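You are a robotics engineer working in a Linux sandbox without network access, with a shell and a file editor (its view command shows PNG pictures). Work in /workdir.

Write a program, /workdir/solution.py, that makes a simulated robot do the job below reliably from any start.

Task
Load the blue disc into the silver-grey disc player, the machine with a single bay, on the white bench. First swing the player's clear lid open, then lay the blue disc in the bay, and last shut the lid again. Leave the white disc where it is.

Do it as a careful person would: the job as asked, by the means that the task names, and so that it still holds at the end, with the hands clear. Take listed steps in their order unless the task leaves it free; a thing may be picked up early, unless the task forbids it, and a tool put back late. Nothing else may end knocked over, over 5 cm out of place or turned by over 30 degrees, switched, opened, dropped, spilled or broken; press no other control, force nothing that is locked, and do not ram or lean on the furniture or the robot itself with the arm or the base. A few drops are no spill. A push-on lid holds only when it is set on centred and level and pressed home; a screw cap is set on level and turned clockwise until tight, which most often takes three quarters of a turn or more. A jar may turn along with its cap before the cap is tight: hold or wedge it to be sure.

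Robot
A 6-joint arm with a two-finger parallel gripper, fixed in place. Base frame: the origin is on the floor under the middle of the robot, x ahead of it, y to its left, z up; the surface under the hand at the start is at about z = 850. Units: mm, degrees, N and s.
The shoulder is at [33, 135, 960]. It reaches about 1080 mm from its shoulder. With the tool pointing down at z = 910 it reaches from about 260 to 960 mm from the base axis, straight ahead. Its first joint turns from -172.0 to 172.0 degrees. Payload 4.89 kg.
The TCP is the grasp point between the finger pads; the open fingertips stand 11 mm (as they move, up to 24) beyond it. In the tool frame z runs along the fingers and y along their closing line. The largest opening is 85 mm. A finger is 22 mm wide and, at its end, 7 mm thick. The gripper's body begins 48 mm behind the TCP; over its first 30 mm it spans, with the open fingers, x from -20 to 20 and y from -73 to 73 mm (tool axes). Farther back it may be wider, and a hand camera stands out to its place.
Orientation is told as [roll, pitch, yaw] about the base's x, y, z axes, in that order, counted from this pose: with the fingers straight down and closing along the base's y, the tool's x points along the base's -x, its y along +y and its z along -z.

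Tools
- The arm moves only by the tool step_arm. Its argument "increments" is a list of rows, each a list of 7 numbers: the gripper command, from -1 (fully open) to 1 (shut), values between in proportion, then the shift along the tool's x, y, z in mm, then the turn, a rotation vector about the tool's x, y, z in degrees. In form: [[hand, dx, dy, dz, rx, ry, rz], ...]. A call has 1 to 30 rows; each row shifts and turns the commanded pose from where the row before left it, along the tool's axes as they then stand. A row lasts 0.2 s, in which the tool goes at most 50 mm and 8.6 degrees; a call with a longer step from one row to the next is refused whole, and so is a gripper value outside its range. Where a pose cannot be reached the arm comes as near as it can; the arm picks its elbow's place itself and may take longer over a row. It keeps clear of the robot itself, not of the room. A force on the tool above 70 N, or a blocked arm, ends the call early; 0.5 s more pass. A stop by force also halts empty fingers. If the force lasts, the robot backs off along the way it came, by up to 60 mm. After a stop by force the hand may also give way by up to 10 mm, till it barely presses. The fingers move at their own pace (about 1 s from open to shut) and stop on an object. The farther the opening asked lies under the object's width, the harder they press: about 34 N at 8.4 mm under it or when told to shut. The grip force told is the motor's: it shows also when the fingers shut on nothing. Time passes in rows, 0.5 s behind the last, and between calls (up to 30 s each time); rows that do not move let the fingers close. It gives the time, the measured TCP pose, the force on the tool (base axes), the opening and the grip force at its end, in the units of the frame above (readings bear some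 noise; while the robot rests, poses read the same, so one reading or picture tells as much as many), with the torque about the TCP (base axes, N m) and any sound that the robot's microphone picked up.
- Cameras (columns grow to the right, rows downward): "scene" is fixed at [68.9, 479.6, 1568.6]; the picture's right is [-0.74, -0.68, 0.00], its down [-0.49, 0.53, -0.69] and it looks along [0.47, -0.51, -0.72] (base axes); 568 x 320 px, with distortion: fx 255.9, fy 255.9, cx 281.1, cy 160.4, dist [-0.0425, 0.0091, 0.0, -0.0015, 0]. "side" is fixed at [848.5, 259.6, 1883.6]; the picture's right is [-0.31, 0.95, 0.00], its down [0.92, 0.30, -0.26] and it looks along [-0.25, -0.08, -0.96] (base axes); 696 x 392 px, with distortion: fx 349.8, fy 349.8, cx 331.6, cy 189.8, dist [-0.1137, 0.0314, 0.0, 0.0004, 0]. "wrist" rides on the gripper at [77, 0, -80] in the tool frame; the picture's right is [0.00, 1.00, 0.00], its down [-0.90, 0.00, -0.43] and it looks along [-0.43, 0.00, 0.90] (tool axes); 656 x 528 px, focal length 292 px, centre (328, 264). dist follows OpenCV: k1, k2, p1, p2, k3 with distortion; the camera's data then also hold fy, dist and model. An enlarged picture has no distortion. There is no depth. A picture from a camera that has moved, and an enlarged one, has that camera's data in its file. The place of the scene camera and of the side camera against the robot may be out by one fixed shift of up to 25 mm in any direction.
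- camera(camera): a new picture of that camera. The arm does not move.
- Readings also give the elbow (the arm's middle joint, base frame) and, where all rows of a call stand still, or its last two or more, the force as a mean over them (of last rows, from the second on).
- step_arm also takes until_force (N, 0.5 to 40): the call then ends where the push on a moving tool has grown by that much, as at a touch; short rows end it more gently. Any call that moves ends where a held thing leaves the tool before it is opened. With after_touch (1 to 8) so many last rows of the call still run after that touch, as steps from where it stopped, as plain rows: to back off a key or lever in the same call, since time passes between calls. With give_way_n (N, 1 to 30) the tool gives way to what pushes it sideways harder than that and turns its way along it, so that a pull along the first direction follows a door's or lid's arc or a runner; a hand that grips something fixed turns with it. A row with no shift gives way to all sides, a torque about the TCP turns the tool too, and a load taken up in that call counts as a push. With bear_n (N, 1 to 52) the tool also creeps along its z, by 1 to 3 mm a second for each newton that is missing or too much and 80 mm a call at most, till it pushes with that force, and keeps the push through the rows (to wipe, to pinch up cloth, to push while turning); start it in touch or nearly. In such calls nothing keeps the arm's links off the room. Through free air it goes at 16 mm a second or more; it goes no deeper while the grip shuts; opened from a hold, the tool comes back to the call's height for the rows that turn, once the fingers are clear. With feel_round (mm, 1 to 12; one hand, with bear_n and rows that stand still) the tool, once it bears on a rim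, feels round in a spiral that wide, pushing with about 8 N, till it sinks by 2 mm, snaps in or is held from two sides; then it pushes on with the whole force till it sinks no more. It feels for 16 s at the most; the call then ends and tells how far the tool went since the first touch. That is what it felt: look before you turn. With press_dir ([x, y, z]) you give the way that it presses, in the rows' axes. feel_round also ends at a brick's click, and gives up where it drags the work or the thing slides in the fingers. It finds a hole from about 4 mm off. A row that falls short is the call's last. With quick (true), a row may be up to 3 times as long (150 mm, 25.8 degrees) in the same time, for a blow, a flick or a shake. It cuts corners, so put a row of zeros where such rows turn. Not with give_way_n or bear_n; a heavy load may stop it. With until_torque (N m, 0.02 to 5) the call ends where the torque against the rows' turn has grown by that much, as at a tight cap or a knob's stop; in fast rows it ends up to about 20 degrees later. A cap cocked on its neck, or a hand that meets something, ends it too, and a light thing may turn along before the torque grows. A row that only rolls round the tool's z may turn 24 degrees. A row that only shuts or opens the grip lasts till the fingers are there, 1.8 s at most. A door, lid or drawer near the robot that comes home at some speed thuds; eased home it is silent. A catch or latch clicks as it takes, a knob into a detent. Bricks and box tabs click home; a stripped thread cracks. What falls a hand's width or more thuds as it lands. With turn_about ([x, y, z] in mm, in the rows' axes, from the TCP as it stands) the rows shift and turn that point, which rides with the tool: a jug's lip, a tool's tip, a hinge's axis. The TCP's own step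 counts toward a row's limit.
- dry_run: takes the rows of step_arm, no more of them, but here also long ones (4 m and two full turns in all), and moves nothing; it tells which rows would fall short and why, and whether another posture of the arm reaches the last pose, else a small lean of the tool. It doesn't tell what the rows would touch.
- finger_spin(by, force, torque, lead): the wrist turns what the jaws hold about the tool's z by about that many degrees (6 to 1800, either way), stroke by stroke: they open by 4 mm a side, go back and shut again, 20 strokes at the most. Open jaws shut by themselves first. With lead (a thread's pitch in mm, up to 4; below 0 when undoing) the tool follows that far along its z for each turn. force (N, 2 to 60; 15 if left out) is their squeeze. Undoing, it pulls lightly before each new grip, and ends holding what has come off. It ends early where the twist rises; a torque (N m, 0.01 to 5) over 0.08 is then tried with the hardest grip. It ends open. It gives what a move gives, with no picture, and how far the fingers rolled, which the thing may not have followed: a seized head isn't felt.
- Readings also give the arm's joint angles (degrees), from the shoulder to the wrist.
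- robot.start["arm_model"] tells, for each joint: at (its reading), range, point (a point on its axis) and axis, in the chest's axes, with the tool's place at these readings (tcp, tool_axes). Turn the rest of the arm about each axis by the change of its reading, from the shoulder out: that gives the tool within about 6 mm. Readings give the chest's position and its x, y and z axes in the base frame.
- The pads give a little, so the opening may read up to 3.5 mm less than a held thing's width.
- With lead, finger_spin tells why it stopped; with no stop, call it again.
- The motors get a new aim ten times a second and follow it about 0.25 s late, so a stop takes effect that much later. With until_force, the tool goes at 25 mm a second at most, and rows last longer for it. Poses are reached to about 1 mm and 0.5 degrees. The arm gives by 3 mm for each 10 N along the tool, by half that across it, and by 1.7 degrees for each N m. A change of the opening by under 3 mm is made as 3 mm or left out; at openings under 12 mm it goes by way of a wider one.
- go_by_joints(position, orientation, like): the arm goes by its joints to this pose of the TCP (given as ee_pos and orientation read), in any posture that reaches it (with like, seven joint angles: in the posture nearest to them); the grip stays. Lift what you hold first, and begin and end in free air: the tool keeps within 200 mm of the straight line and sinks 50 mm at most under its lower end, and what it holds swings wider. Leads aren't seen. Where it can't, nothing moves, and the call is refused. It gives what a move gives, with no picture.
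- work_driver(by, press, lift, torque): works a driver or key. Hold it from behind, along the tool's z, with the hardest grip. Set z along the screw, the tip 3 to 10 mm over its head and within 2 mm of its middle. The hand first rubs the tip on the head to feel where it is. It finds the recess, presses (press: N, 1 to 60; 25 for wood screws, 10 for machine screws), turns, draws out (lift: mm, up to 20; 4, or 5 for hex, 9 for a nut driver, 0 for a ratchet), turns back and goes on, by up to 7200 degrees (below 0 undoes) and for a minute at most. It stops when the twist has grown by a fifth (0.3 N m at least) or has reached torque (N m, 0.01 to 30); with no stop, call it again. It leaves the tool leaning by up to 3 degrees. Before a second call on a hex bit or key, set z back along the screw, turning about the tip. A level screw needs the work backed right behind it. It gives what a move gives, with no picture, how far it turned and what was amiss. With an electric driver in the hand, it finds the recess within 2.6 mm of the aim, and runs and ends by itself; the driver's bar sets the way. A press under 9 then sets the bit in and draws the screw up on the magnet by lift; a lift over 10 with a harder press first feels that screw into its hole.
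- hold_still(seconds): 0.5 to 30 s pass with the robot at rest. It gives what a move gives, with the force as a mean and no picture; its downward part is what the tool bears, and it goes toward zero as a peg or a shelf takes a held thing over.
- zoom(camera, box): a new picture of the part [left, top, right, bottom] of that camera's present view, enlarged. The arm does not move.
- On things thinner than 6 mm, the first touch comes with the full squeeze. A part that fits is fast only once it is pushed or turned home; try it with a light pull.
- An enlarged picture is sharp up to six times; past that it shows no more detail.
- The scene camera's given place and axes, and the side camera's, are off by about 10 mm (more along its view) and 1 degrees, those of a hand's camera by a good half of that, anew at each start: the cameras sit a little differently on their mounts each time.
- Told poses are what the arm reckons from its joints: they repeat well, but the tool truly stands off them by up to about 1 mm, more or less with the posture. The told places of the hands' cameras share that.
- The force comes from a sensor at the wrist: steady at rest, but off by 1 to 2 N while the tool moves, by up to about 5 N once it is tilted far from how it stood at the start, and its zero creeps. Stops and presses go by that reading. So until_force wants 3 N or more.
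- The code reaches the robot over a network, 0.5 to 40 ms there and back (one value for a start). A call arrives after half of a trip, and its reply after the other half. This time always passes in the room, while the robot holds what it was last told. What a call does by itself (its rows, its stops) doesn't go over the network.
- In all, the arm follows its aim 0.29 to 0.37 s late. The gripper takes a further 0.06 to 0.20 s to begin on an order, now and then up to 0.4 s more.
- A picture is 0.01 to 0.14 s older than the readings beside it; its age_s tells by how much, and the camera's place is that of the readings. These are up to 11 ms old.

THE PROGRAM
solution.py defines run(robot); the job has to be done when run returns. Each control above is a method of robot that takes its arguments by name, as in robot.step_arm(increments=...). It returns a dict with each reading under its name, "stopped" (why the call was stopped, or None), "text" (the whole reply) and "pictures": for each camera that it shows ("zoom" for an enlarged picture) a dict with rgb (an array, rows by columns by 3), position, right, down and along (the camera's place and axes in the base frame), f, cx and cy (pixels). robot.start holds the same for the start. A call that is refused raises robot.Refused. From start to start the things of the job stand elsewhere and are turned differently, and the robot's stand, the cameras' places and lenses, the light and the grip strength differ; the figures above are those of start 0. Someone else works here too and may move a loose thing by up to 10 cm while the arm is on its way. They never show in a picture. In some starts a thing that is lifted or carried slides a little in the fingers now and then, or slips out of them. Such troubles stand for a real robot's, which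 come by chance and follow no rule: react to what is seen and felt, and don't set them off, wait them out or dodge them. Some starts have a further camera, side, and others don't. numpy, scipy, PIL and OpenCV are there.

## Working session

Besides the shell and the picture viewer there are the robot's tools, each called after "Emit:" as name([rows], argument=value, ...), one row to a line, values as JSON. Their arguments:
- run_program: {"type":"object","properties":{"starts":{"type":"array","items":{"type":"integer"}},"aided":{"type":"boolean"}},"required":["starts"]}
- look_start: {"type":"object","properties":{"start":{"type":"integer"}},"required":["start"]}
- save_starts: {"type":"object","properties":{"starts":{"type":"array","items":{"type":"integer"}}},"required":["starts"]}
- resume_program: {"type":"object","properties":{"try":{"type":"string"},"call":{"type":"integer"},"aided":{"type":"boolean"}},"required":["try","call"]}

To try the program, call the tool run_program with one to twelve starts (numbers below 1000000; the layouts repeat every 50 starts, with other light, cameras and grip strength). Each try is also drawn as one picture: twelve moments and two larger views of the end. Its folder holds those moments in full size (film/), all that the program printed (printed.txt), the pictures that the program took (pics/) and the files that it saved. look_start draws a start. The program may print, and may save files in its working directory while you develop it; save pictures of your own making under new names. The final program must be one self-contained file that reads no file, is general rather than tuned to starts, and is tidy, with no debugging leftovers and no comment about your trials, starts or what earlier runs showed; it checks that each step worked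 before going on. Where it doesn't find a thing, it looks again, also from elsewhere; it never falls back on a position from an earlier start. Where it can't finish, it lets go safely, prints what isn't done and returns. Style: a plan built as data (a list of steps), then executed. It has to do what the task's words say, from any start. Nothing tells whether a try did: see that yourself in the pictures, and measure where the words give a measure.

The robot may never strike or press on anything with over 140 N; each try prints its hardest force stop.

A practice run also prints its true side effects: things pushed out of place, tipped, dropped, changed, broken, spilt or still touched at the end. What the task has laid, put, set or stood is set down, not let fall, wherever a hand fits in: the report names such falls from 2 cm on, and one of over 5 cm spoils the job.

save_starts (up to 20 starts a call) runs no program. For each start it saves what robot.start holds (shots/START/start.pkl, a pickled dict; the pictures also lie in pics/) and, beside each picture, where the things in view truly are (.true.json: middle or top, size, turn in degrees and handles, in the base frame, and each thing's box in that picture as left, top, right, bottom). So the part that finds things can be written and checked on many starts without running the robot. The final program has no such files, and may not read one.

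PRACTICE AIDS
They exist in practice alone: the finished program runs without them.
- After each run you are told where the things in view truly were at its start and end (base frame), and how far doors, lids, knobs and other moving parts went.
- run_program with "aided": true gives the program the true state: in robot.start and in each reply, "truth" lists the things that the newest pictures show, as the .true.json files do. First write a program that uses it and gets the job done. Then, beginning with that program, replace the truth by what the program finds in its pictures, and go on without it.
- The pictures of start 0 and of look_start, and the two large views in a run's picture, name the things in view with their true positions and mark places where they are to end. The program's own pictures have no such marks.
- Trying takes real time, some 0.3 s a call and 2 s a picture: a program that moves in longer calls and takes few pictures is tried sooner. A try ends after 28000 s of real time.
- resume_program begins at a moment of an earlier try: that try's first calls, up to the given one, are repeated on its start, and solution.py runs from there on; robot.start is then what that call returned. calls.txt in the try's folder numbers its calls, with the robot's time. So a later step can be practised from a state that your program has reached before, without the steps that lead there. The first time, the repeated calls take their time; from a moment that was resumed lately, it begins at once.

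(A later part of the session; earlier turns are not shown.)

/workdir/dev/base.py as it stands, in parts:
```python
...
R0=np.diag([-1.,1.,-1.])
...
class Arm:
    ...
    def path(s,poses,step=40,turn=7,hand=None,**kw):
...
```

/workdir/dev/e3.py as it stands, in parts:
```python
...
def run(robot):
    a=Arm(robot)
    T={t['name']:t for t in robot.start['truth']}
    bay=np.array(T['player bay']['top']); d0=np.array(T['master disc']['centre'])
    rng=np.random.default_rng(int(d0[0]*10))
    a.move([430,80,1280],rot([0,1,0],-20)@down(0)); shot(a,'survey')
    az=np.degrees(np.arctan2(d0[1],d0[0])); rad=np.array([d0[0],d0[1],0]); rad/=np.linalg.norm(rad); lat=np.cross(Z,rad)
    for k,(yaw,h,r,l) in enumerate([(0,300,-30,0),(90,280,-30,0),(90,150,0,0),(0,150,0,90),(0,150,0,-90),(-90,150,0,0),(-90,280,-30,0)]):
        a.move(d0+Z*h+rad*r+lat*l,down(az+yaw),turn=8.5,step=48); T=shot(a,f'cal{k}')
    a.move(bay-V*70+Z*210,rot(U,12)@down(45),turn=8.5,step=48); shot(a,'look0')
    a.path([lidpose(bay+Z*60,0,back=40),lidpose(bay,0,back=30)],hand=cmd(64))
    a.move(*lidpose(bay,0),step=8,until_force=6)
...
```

View /workdir/v/a.png

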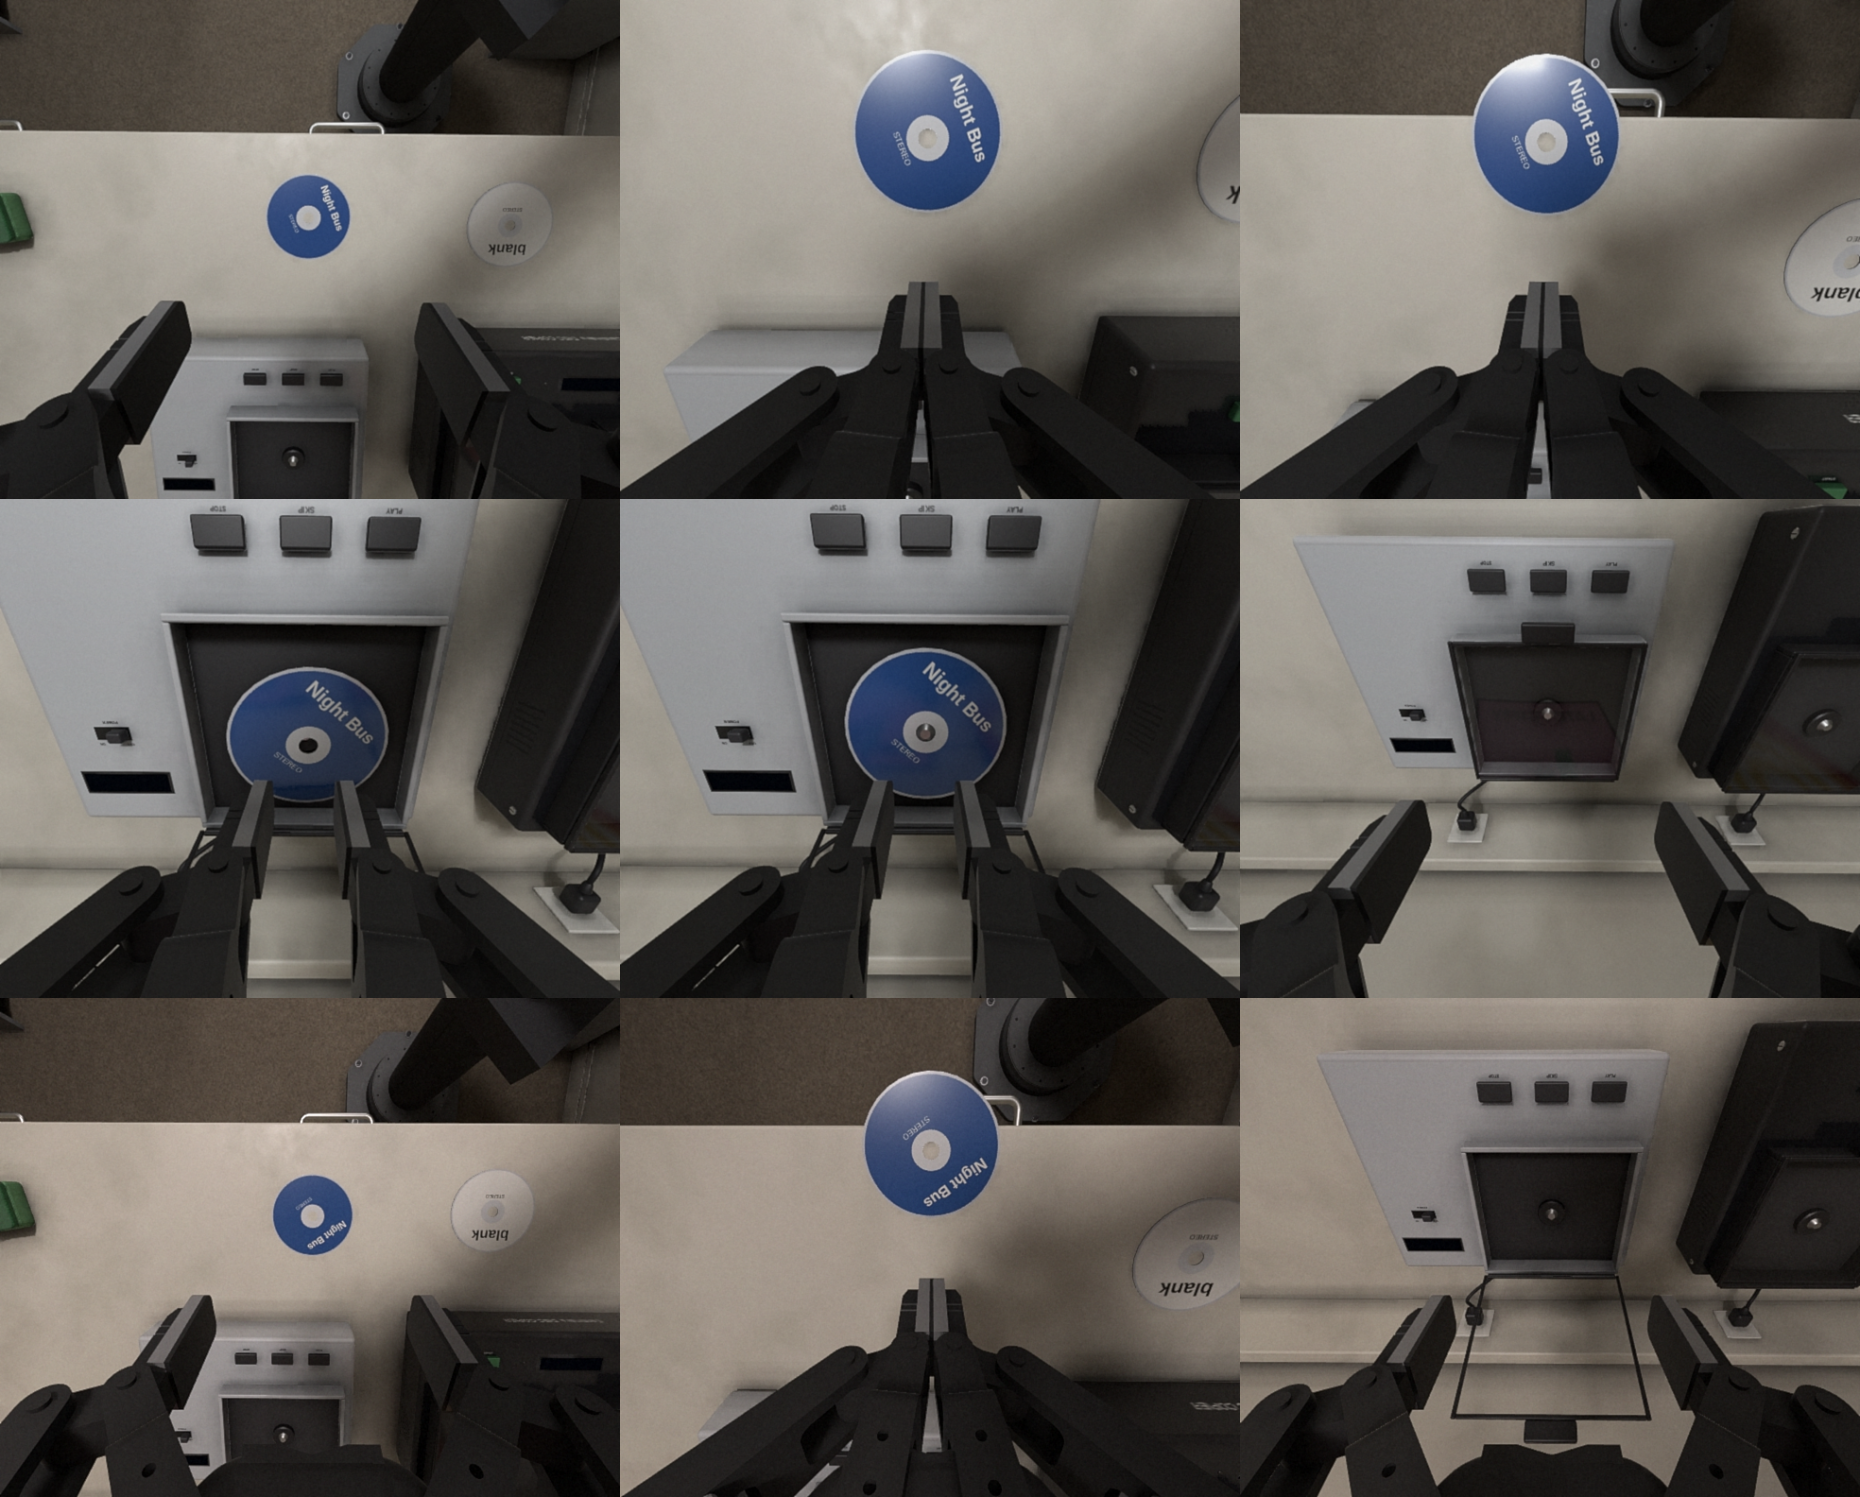

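```bash
mkdir -p /workdir/src && cd /workdir && cat > dev/v1.py <<'E'
import numpy as np, cv2, pickle
from scipy.optimize import least_squares
from scipy.spatial.transform import Rotation
from scipy.ndimage import map_coordinates
UP=np.array([0,0,1.])
def unit(v): v=np.asarray(v,float); return v/np.linalg.norm(v,axis=-1,keepdims=True)
class View:
    def __init__(s,pic,mount=np.zeros(6)):
        s.told_place=np.array(pic['position'],float)
        s.told_axes=Rotation.from_matrix(np.column_stack([pic['right'],pic['down'],pic['along']])).as_matrix()
        s.focal=pic['f']; s.middle=np.array([pic['cx'],pic['cy']])-0.5
        rgb=cv2.GaussianBlur(pic['rgb'].astype(np.float32),(0,0),0.7)
        s.rgb=rgb
        s.red=rgb[...,0]; s.grey=rgb.mean(2)
        s.blue=(rgb[...,2]-rgb[...,0])/(rgb[...,2]+rgb[...,0]+20)
        s.remount(mount)
    def remount(s,mount):
        s.place=s.told_place+s.told_axes@mount[:3]
        s.axes=s.told_axes@Rotation.from_rotvec(np.radians(mount[3:])).as_matrix()
    def project(s,X):
        l=(np.asarray(X)-s.place)@s.axes
        return s.middle+s.focal*l[...,:2]/np.maximum(l[...,2:],1)
    def rays(s,px):
        px=np.asarray(px,float)
        return unit(np.concatenate([(px-s.middle)/s.focal,np.ones(px.shape[:-1]+(1,))],-1)@s.axes.T)
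    def on_level(s,px,z):
        r=s.rays(px); return s.place+r*((z-s.place[2])/r[...,2:])
    def clear(s,px):
        return (px[...,0]>2)&(px[...,0]<s.grey.shape[1]-3)&(px[...,1]>2)&(px[...,1]<290)
    def read(s,ch,px): return map_coordinates(ch,[px[...,1],px[...,0]],order=1,mode='nearest')
def rising_edges(view,ch,points,tangents,outward,reach,least=4):
    at=view.project(points)
    t=unit(view.project(points+tangents)-at); n=np.stack([-t[:,1],t[:,0]],1)
    n*=np.sign(np.sum(n*(view.project(points+outward)-at),1))[:,None]
    off=np.arange(-reach-1,reach+1.01,0.5)
    px=at[:,None]+off[None,:,None]*n[:,None]
    prof=view.read(ch,px); rise=prof[:,2:]-prof[:,:-2]
    k=rise[:,1:-1].argmax(1)+1; i=np.arange(len(k))
    a,b,c=rise[i,k-1],rise[i,k],rise[i,k+1]
    shift=off[k+1]+0.25*(a-c)/np.minimum(a-2*b+c,-1e-6)
    seen=view.clear(px).all(1)
    ok=seen&(b>least)&(b>=a)&(b>=c)
    return at+shift[:,None]*n,n,ok,seen
RL,RH=58,17.3
def disc_outline(centre,normal,rl=RL,rh=RH):
    a=unit(np.cross(normal,[1,0.01,0])); b=np.cross(normal,a)
    ang=np.r_[np.arange(72)/72,np.arange(24)/24]*2*np.pi
    rad=np.cos(ang)[:,None]*a+np.sin(ang)[:,None]*b
    r=np.r_[np.full(72,rl),np.full(24,rh)]; sg=np.r_[np.ones(72),-np.ones(24)]
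    return centre+rad*r[:,None],np.cross(normal,rad),rad*sg[:,None]
def fit(view,ch,model,x,reaches,prior=None):
    for reach in reaches:
        px,n,ok,seen=rising_edges(view,ch,*model(x),reach)
        if ok.sum()<12: return x,0,None
        def res(x):
            r=np.sum((view.project(model(x)[0][ok])-px[ok])*n[ok],1)
            return r if prior is None else np.r_[r,prior(x)]
        sol=least_squares(res,x,loss='cauchy',f_scale=max(reach/6,0.4)); x=sol.x
    r=np.abs(sol.fun[:ok.sum()])
    good=ok.copy(); good[ok]=r<0.8
    return x,good.sum()/len(good),(px,n,good)
def blue_patches(view):
    m=(view.blue>0.2).astype(np.uint8); m[290:]=0
    cs,_=cv2.findContours(m,cv2.RETR_EXTERNAL,cv2.CHAIN_APPROX_NONE)
    return [c[:,0].astype(float) for c in cs if cv2.contourArea(c)>120]
def flat_disc(view,z=851.2):
    best=None
    for c in blue_patches(view):
        P=view.on_level(c,z)[:,:2]
        (cx,cy),r=cv2.minEnclosingCircle(P.astype(np.float32))
        if not 45<r<70: continue
        x,q,e=fit(view,view.red,lambda x:disc_outline(np.array([x[0],x[1],z]),UP,RL*x[2],RH*x[2]),np.array([cx,cy,r/RL]),(5,2))
        if best is None or q>best[1]: best=x,q,e
    return best
def calibrate(views,found,z=851.2,wz=0.5):
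    def res(x):
        out=[x[:3]/5,x[3:6]/0.5,[(x[8]-z)/wz],[(x[9]-RL)/1,(x[10]-RH)/1]]
        P=disc_outline(x[6:9],UP,x[9],x[10])[0]
        for v,(px,n,ok) in zip(views,found):
            v.remount(x[:6]); out.append(np.sum((v.project(P[ok])-px[ok])*n[ok],1)/3)
        return np.concatenate(out)
    x0=np.r_[np.zeros(6),views[0].guess,z,RL,RH]
    s=least_squares(res,x0); r=res(s.x)[9:]*3
    cov=np.linalg.inv(s.jac.T@s.jac)
    return s.x,np.sqrt(np.mean(r**2)),np.sqrt(np.diag(cov))
def L(f): return pickle.load(open(f,'rb'))
def cal_run(d,ks=range(7)):
    views=[];found=[]
    for k in ks:
        p=L(f'{d}/cal{k}.pkl'); v=View(p); x,q,e=flat_disc(v); v.guess=x[:2]; views.append(v); found.append(e)
    T={t['name']:t for t in p['truth']}
    return calibrate(views,found)+(np.array(T['master disc']['centre']),)
if __name__=='__main__':
    import glob
    np.set_printoptions(suppress=True,linewidth=200,precision=2)
    for d in sorted(glob.glob('runs/01[23]_*')):
        x,rms,sd,t=cal_run(d); print(d,x[:6],x[6:9]-t,x[9:],'rms %.2f'%rms)
    print(sd)
E
time python3 dev/v1.py
```

```text
runs/012_start0 [ 1.86  0.84  6.25  0.17 -0.42 -0.12] [1.27 0.49 0.25] [57.49 17.11] rms 0.22
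runs/012_start2 [-3.02 -1.8  -6.45  0.29  0.01 -0.79] [-1.66 -0.01  0.15] [57.75 17.1 ] rms 0.25
runs/012_start3 [-2.54  0.75  9.03 -0.52  0.08  0.36] [-1.26 -0.56  0.28] [57.57 16.96] rms 0.17
runs/012_start4 [ 1.98  4.1  11.83 -0.04  0.24 -0.41] [ 0.16 -1.69  0.29] [57.6  17.08] rms 0.20
runs/012_start5 [  1.9   -0.05 -11.1    0.19   0.    -0.05] [-1.3 -0.2  0.1] [57.62 16.92] rms 0.20
runs/012_start6 [-4.7   2.24 -0.27 -0.24 -0.45  0.1 ] [ 0.6  -0.12  0.19] [57.62 17.02] rms 0.15
runs/013_start4 [ 1.75  4.32 11.91  0.01  0.27 -0.37] [ 0.09 -1.7   0.29] [57.6  17.06] rms 0.22
runs/013_start5 [  1.96  -0.07 -11.07   0.2    0.01  -0.05] [-1.28 -0.2   0.1 ] [57.6 16.9] rms 0.18
runs/013_start6 [-5.05  2.65 -0.13 -0.17 -0.37  0.03] [ 0.7  -0.14  0.19] [57.59 16.99] rms 0.15
runs/013_start7 [-0.29  1.85 -5.58 -0.33 -0.23 -0.27] [-2.78  1.25  0.14] [57.44 16.99] rms 0.38
[0.8  0.77 0.82 0.14 0.15 0.14 0.18 0.18 0.5  0.19 0.23]
real	0m3.468s
user	0m3.049s
sys	0m0.359s
```

```bash
cd /workdir && cat > dev/t1.py <<'E'
import sys; sys.path.insert(0,'dev')
from v1 import *
np.set_printoptions(suppress=True,linewidth=200,precision=2)
for d in ['runs/013_start7','runs/013_start4','runs/012_start2']:
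    x,rms,sd,t=cal_run(d); print(d,x)
    for n in [f'cal{k}' for k in range(7)]+['survey','edge','disc0','disc1']:
        try: p=L(f'{d}/{n}.pkl')
        except: continue
        T={t['name']:t for t in p['truth']}
        v=View(p,x[:6]); r=flat_disc(v)
        if r is None: print(n,'none'); continue
        y,q,e=r
        print(n,y[:2]-T['master disc']['centre'][:2],'scale %.3f q %.2f'%(y[2],q),'age',p['age_s'],p['tR'].T@(p['position']-p['tp']))
E
python3 dev/t1.py; cat runs/013_start7/calls.txt | head -12
```

```text
runs/013_start7 [ -0.29   1.85  -5.58  -0.33  -0.23  -0.27 551.22  46.25 851.14  57.44  16.99]
cal0 [-3.32  1.37] scale 0.990 q 1.00 age 0.025 [ 77.9    0.33 -79.63]
cal1 [-3.21  1.91] scale 0.990 q 1.00 age 0.045 [ 76.2    0.89 -79.6 ]
cal2 [-2.43  0.93] scale 0.991 q 1.00 age 0.035 [ 76.32   0.75 -79.7 ]
cal3 [-2.95  1.28] scale 0.987 q 1.00 age 0.045 [ 78.13   0.84 -79.53]
cal4 [-2.64  1.38] scale 0.992 q 1.00 age 0.04 [ 77.81   1.03 -79.66]
cal5 [-2.45  1.01] scale 0.990 q 1.00 age 0.041 [ 77.61  -0.79 -79.8 ]
cal6 [-3.56  1.52] scale 0.989 q 1.00 age 0.048 [ 77.73  -0.84 -79.4 ]
survey [-3.83  2.09] scale 0.986 q 1.00 age 0.049 [ 77.96   0.38 -80.15]
edge [-3.38  1.39] scale 0.991 q 1.00 age 0.032 [ 77.04   1.08 -79.66]
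disc0 [-2.26  0.67] scale 0.990 q 1.00 age 0.056 [ 77.21   0.87 -79.65]
disc1 [-2.5  1.6] scale 0.991 q 1.00 age 0.049 [ 77.22   1.15 -79.99]
runs/013_start4 [  1.75   4.32  11.91   0.01   0.27  -0.37 558.09  87.3  851.29  57.6   17.06]
cal0 [ 0.6  -1.84] scale 0.991 q 1.00 age 0.046 [ 77.14  -1.3  -79.77]
cal1 [ 0.11 -1.99] scale 0.992 q 1.00 age 0.042 [ 78.33   0.58 -79.94]
cal2 [-0.06 -1.56] scale 0.993 q 1.00 age 0.027 [ 78.37   0.39 -79.74]
cal3 [ 0.09 -1.82] scale 0.993 q 1.00 age 0.046 [ 77.21  -1.16 -79.63]
cal4 [ 0.13 -1.65] scale 0.994 q 1.00 age 0.048 [ 77.89  -1.38 -79.43]
cal5 [ 0.06 -1.6 ] scale 0.993 q 0.96 age 0.034 [ 75.6   -0.32 -79.83]
cal6 [ 0.23 -1.66] scale 0.992 q 1.00 age 0.029 [ 75.77  -0.53 -79.67]
survey [ 0.29 -1.75] scale 0.990 q 1.00 age 0.028 [ 77.    -1.2  -79.89]
edge [-0.26 -1.79] scale 0.992 q 1.00 age 0.047 [ 78.05  -0.7  -79.4 ]
disc0 [-0.07 -1.57] scale 0.994 q 1.00 age 0.032 [ 78.04  -0.56 -79.46]
disc1 [ 0.03 -1.05] scale 0.994 q 0.95 age 0.041 [ 78.03  -0.84 -79.6 ]
runs/012_start2 [ -3.02  -1.8   -6.45   0.29   0.01  -0.79 680.34  11.99 851.15  57.75  17.1 ]
cal0 [-1.26 -0.19] scale 0.992 q 1.00 age 0.095 [ 77.88   0.   -79.54]
cal1 [-1.72  0.04] scale 0.994 q 1.00 age 0.072 [ 76.97   1.29 -79.5 ]
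cal2 [-1.81  0.07] scale 0.994 q 0.91 age 0.076 [ 77.05   1.15 -79.63]
cal3 [-1.91 -0.03] scale 0.995 q 0.94 age 0.076 [ 78.17   0.11 -79.84]
cal4 [-1.55 -0.25] scale 0.997 q 0.90 age 0.091 [ 78.26   0.09 -79.96]
cal5 [-1.59 -0.03] scale 0.997 q 0.88 age 0.09 [ 77.16  -1.11 -80.07]
cal6 [-1.46  0.4 ] scale 0.995 q 1.00 age 0.095 [ 76.73  -0.68 -79.7 ]
survey [-0.66 -0.41] scale 0.991 q 1.00 age 0.099 [ 78.04  -0.09 -80.26]
disc0 [-1.73 -0.39] scale 0.997 q 1.00 age 0.08 [ 77.86   0.63 -79.55]
disc1 [-0.79  1.49] scale 0.998 q 1.00 age 0.095 [ 77.78   0.84 -79.83]
1 1.6 s step_arm
2 1.6 s camera
3 3.2 s step_arm
4 3.2 s camera
5 6.0 s step_arm
6 6.1 s camera
7 7.3 s step_arm
8 7.3 s camera
9 10.2 s step_arm
10 10.2 s camera
11 12.5 s step_arm
12 12.5 s camera
```

```bash
cd /workdir && sed -i "s/s.told_place=np.array(pic\['position'\],float)/s.told_place=pic['tp']+pic['tR']@[77,0,-80]/" dev/v1.py && python3 dev/v1.py && python3 - <<'E'
import sys; sys.path.insert(0,'dev')
from v1 import *
np.set_printoptions(suppress=True,linewidth=200,precision=2)
for d in ['runs/013_start7','runs/013_start4']:
  for n in [f'cal{k}' for k in range(7)]+['survey','look0','loose']:
    p=L(f'{d}/{n}.pkl'); v=View(p)
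    Rr=p['tR'].T@v.told_axes
    if n=='cal0': R0=Rr; print(Rr.round(4))
    print(n,np.degrees(Rotation.from_matrix(p['tR']@Rr@R0.T@p['tR'].T).as_rotvec()),p['position']-v.told_place)
E
sed -n 1,20p runs/013_start7/printed.txt | head -0
```

```text
runs/012_start0 [ 1.89  0.85  6.22  0.18 -0.41 -0.08] [-0.23  0.34  0.25] [57.58 17.14] rms 0.27
runs/012_start2 [-3.19 -2.3  -6.46  0.21  0.06 -0.78] [-0.57  0.05  0.15] [57.78 17.11] rms 0.26
runs/012_start3 [-2.3   0.65  9.09 -0.55  0.01  0.41] [-0.1  -0.09  0.28] [57.64 16.98] rms 0.21
runs/012_start4 [ 2.23  4.27 11.97  0.    0.22 -0.49] [ 0.2  -0.35  0.29] [57.64 17.09] rms 0.22
runs/012_start5 [  2.13  -0.72 -11.16   0.09  -0.02  -0.13] [-0.77  0.96  0.1 ] [57.68 16.94] rms 0.19
runs/012_start6 [-4.97  2.38 -0.28 -0.23 -0.38  0.11] [-0.06 -0.49  0.19] [57.69 17.04] rms 0.17
runs/013_start4 [ 1.66  3.9  12.51 -0.03  0.33 -0.57] [ 0.31 -0.27  0.3 ] [57.52 17.04] rms 0.22
runs/013_start5 [  2.18  -0.58 -11.02   0.12  -0.03  -0.08] [-0.73  0.91  0.1 ] [57.64 16.92] rms 0.18
runs/013_start6 [-5.29  2.3  -0.35 -0.25 -0.33  0.08] [-0.02 -0.62  0.19] [57.7  17.02] rms 0.20
runs/013_start7 [ 0.1   1.66 -5.51 -0.35 -0.31 -0.19] [-1.85  0.57  0.14] [57.49 17.  ] rms 0.35
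[0.8  0.77 0.82 0.14 0.15 0.14 0.18 0.18 0.5  0.19 0.23]
[[ 0.   -0.9  -0.43]
 [ 1.   -0.    0.  ]
 [-0.   -0.43  0.9 ]]
cal0 [ 0. -0.  0.] [-0.93  0.26 -0.37]
cal1 [ 0.1  -0.09  0.01] [-0.95  0.73 -0.4 ]
cal2 [ 0.11 -0.17  0.03] [-0.8   0.62 -0.3 ]
cal3 [-0.07 -0.06  0.06] [-1.2   0.75 -0.47]
cal4 [-0.04 -0.02 -0.04] [-0.89  0.96 -0.33]
cal5 [0.03 0.12 0.  ] [-0.84  0.55 -0.2 ]
cal6 [0.03 0.15 0.03] [-0.9   0.66 -0.6 ]
survey [ 0.02 -0.05  0.01] [-0.95  0.39 -0.19]
look0 [ 0.01 -0.04 -0.05] [-0.67  0.66 -0.3 ]
loose [-0.04  0.05 -0.07] [-0.99  1.09 -0.14]
[[-0.   -0.9  -0.43]
 [ 1.   -0.   -0.  ]
 [ 0.   -0.43  0.9 ]]
cal0 [-0.  0.  0.] [ 0.07 -1.31 -0.23]
cal1 [-0.09 -0.04  0.02] [-0.36 -1.41 -0.07]
cal2 [-0.1  -0.06  0.06] [-0.17 -1.41 -0.27]
cal3 [-0.03 -0.06  0.04] [-0.03 -1.17 -0.37]
cal4 [ 0.   -0.03  0.08] [-0.67 -1.5  -0.57]
cal5 [ 0.05 -0.09  0.07] [-0.1  -1.43 -0.17]
cal6 [ 0.01 -0.13  0.08] [-0.33 -1.29 -0.33]
survey [-0.06 -0.01  0.03] [ 0.03 -1.2  -0.11]
look0 [-0.04 -0.07  0.  ] [-0.22 -1.09 -0.68]
loose [-0.04 -0.11  0.01] [-0.22 -1.11 -0.08]
```

```bash
cd /workdir && cat > dev/t2.py <<'E'
import sys; sys.path.insert(0,'dev')
from v1 import *
U=np.array([1,-1,0])/2**.5; V=np.array([1,1,0])/2**.5
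d='runs/013_start6'
x,rms,sd,t=cal_run(d)
ims=[]
for n,z in [('look0',910),('look0',938),('look1',910),('look1',934)]:
    p=L(f'{d}/{n}.pkl'); v=View(p,x[:6]); T={t['name']:t for t in p['truth']}
    bay=np.array(T['player bay']['top'])+np.r_[x[6:8]-t[:2],0]
    k=2.5
    uu,vv=np.meshgrid(np.arange(-120,220,1/k),np.arange(110,-170,-1/k))
    P=bay+uu[...,None]*U+vv[...,None]*V; P[...,2]=z
    px=v.project(P).astype(np.float32)
    im=cv2.remap(p['rgb'][:,:,::-1].copy(),px[...,0],px[...,1],cv2.INTER_CUBIC)
    im=(255*(im/255.)**0.7).astype(np.uint8)
    for u in range(-120,220,20):
        X=int((u+120)*k); cv2.line(im,(X,0),(X,8),(0,0,255)); cv2.putText(im,str(u),(X-10,20),0,0.35,(0,0,255))
        for w in range(-160,110,20): cv2.circle(im,(X,int((110-w)*k)),1,(0,0,255),-1)
    for w in range(-160,110,20): cv2.putText(im,str(w),(0,int((110-w)*k)),0,0.35,(0,0,255))
    ims.append(im); print(n,(v.place-bay)@U,(v.place-bay)@V,v.place[2])
cv2.imwrite('v/a.png',np.vstack([np.hstack(ims[:2]),np.hstack(ims[2:])]))
E
python3 dev/t2.py
```

```text
look0 4.597824985905392 -160.03230116279576 1183.4265984491485
look0 4.597824985905392 -160.03230116279576 1183.4265984491485
look1 4.367789093545036 -160.72779791990928 1183.4572382588317
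look1 4.367789093545036 -160.72779791990928 1183.4572382588317
```

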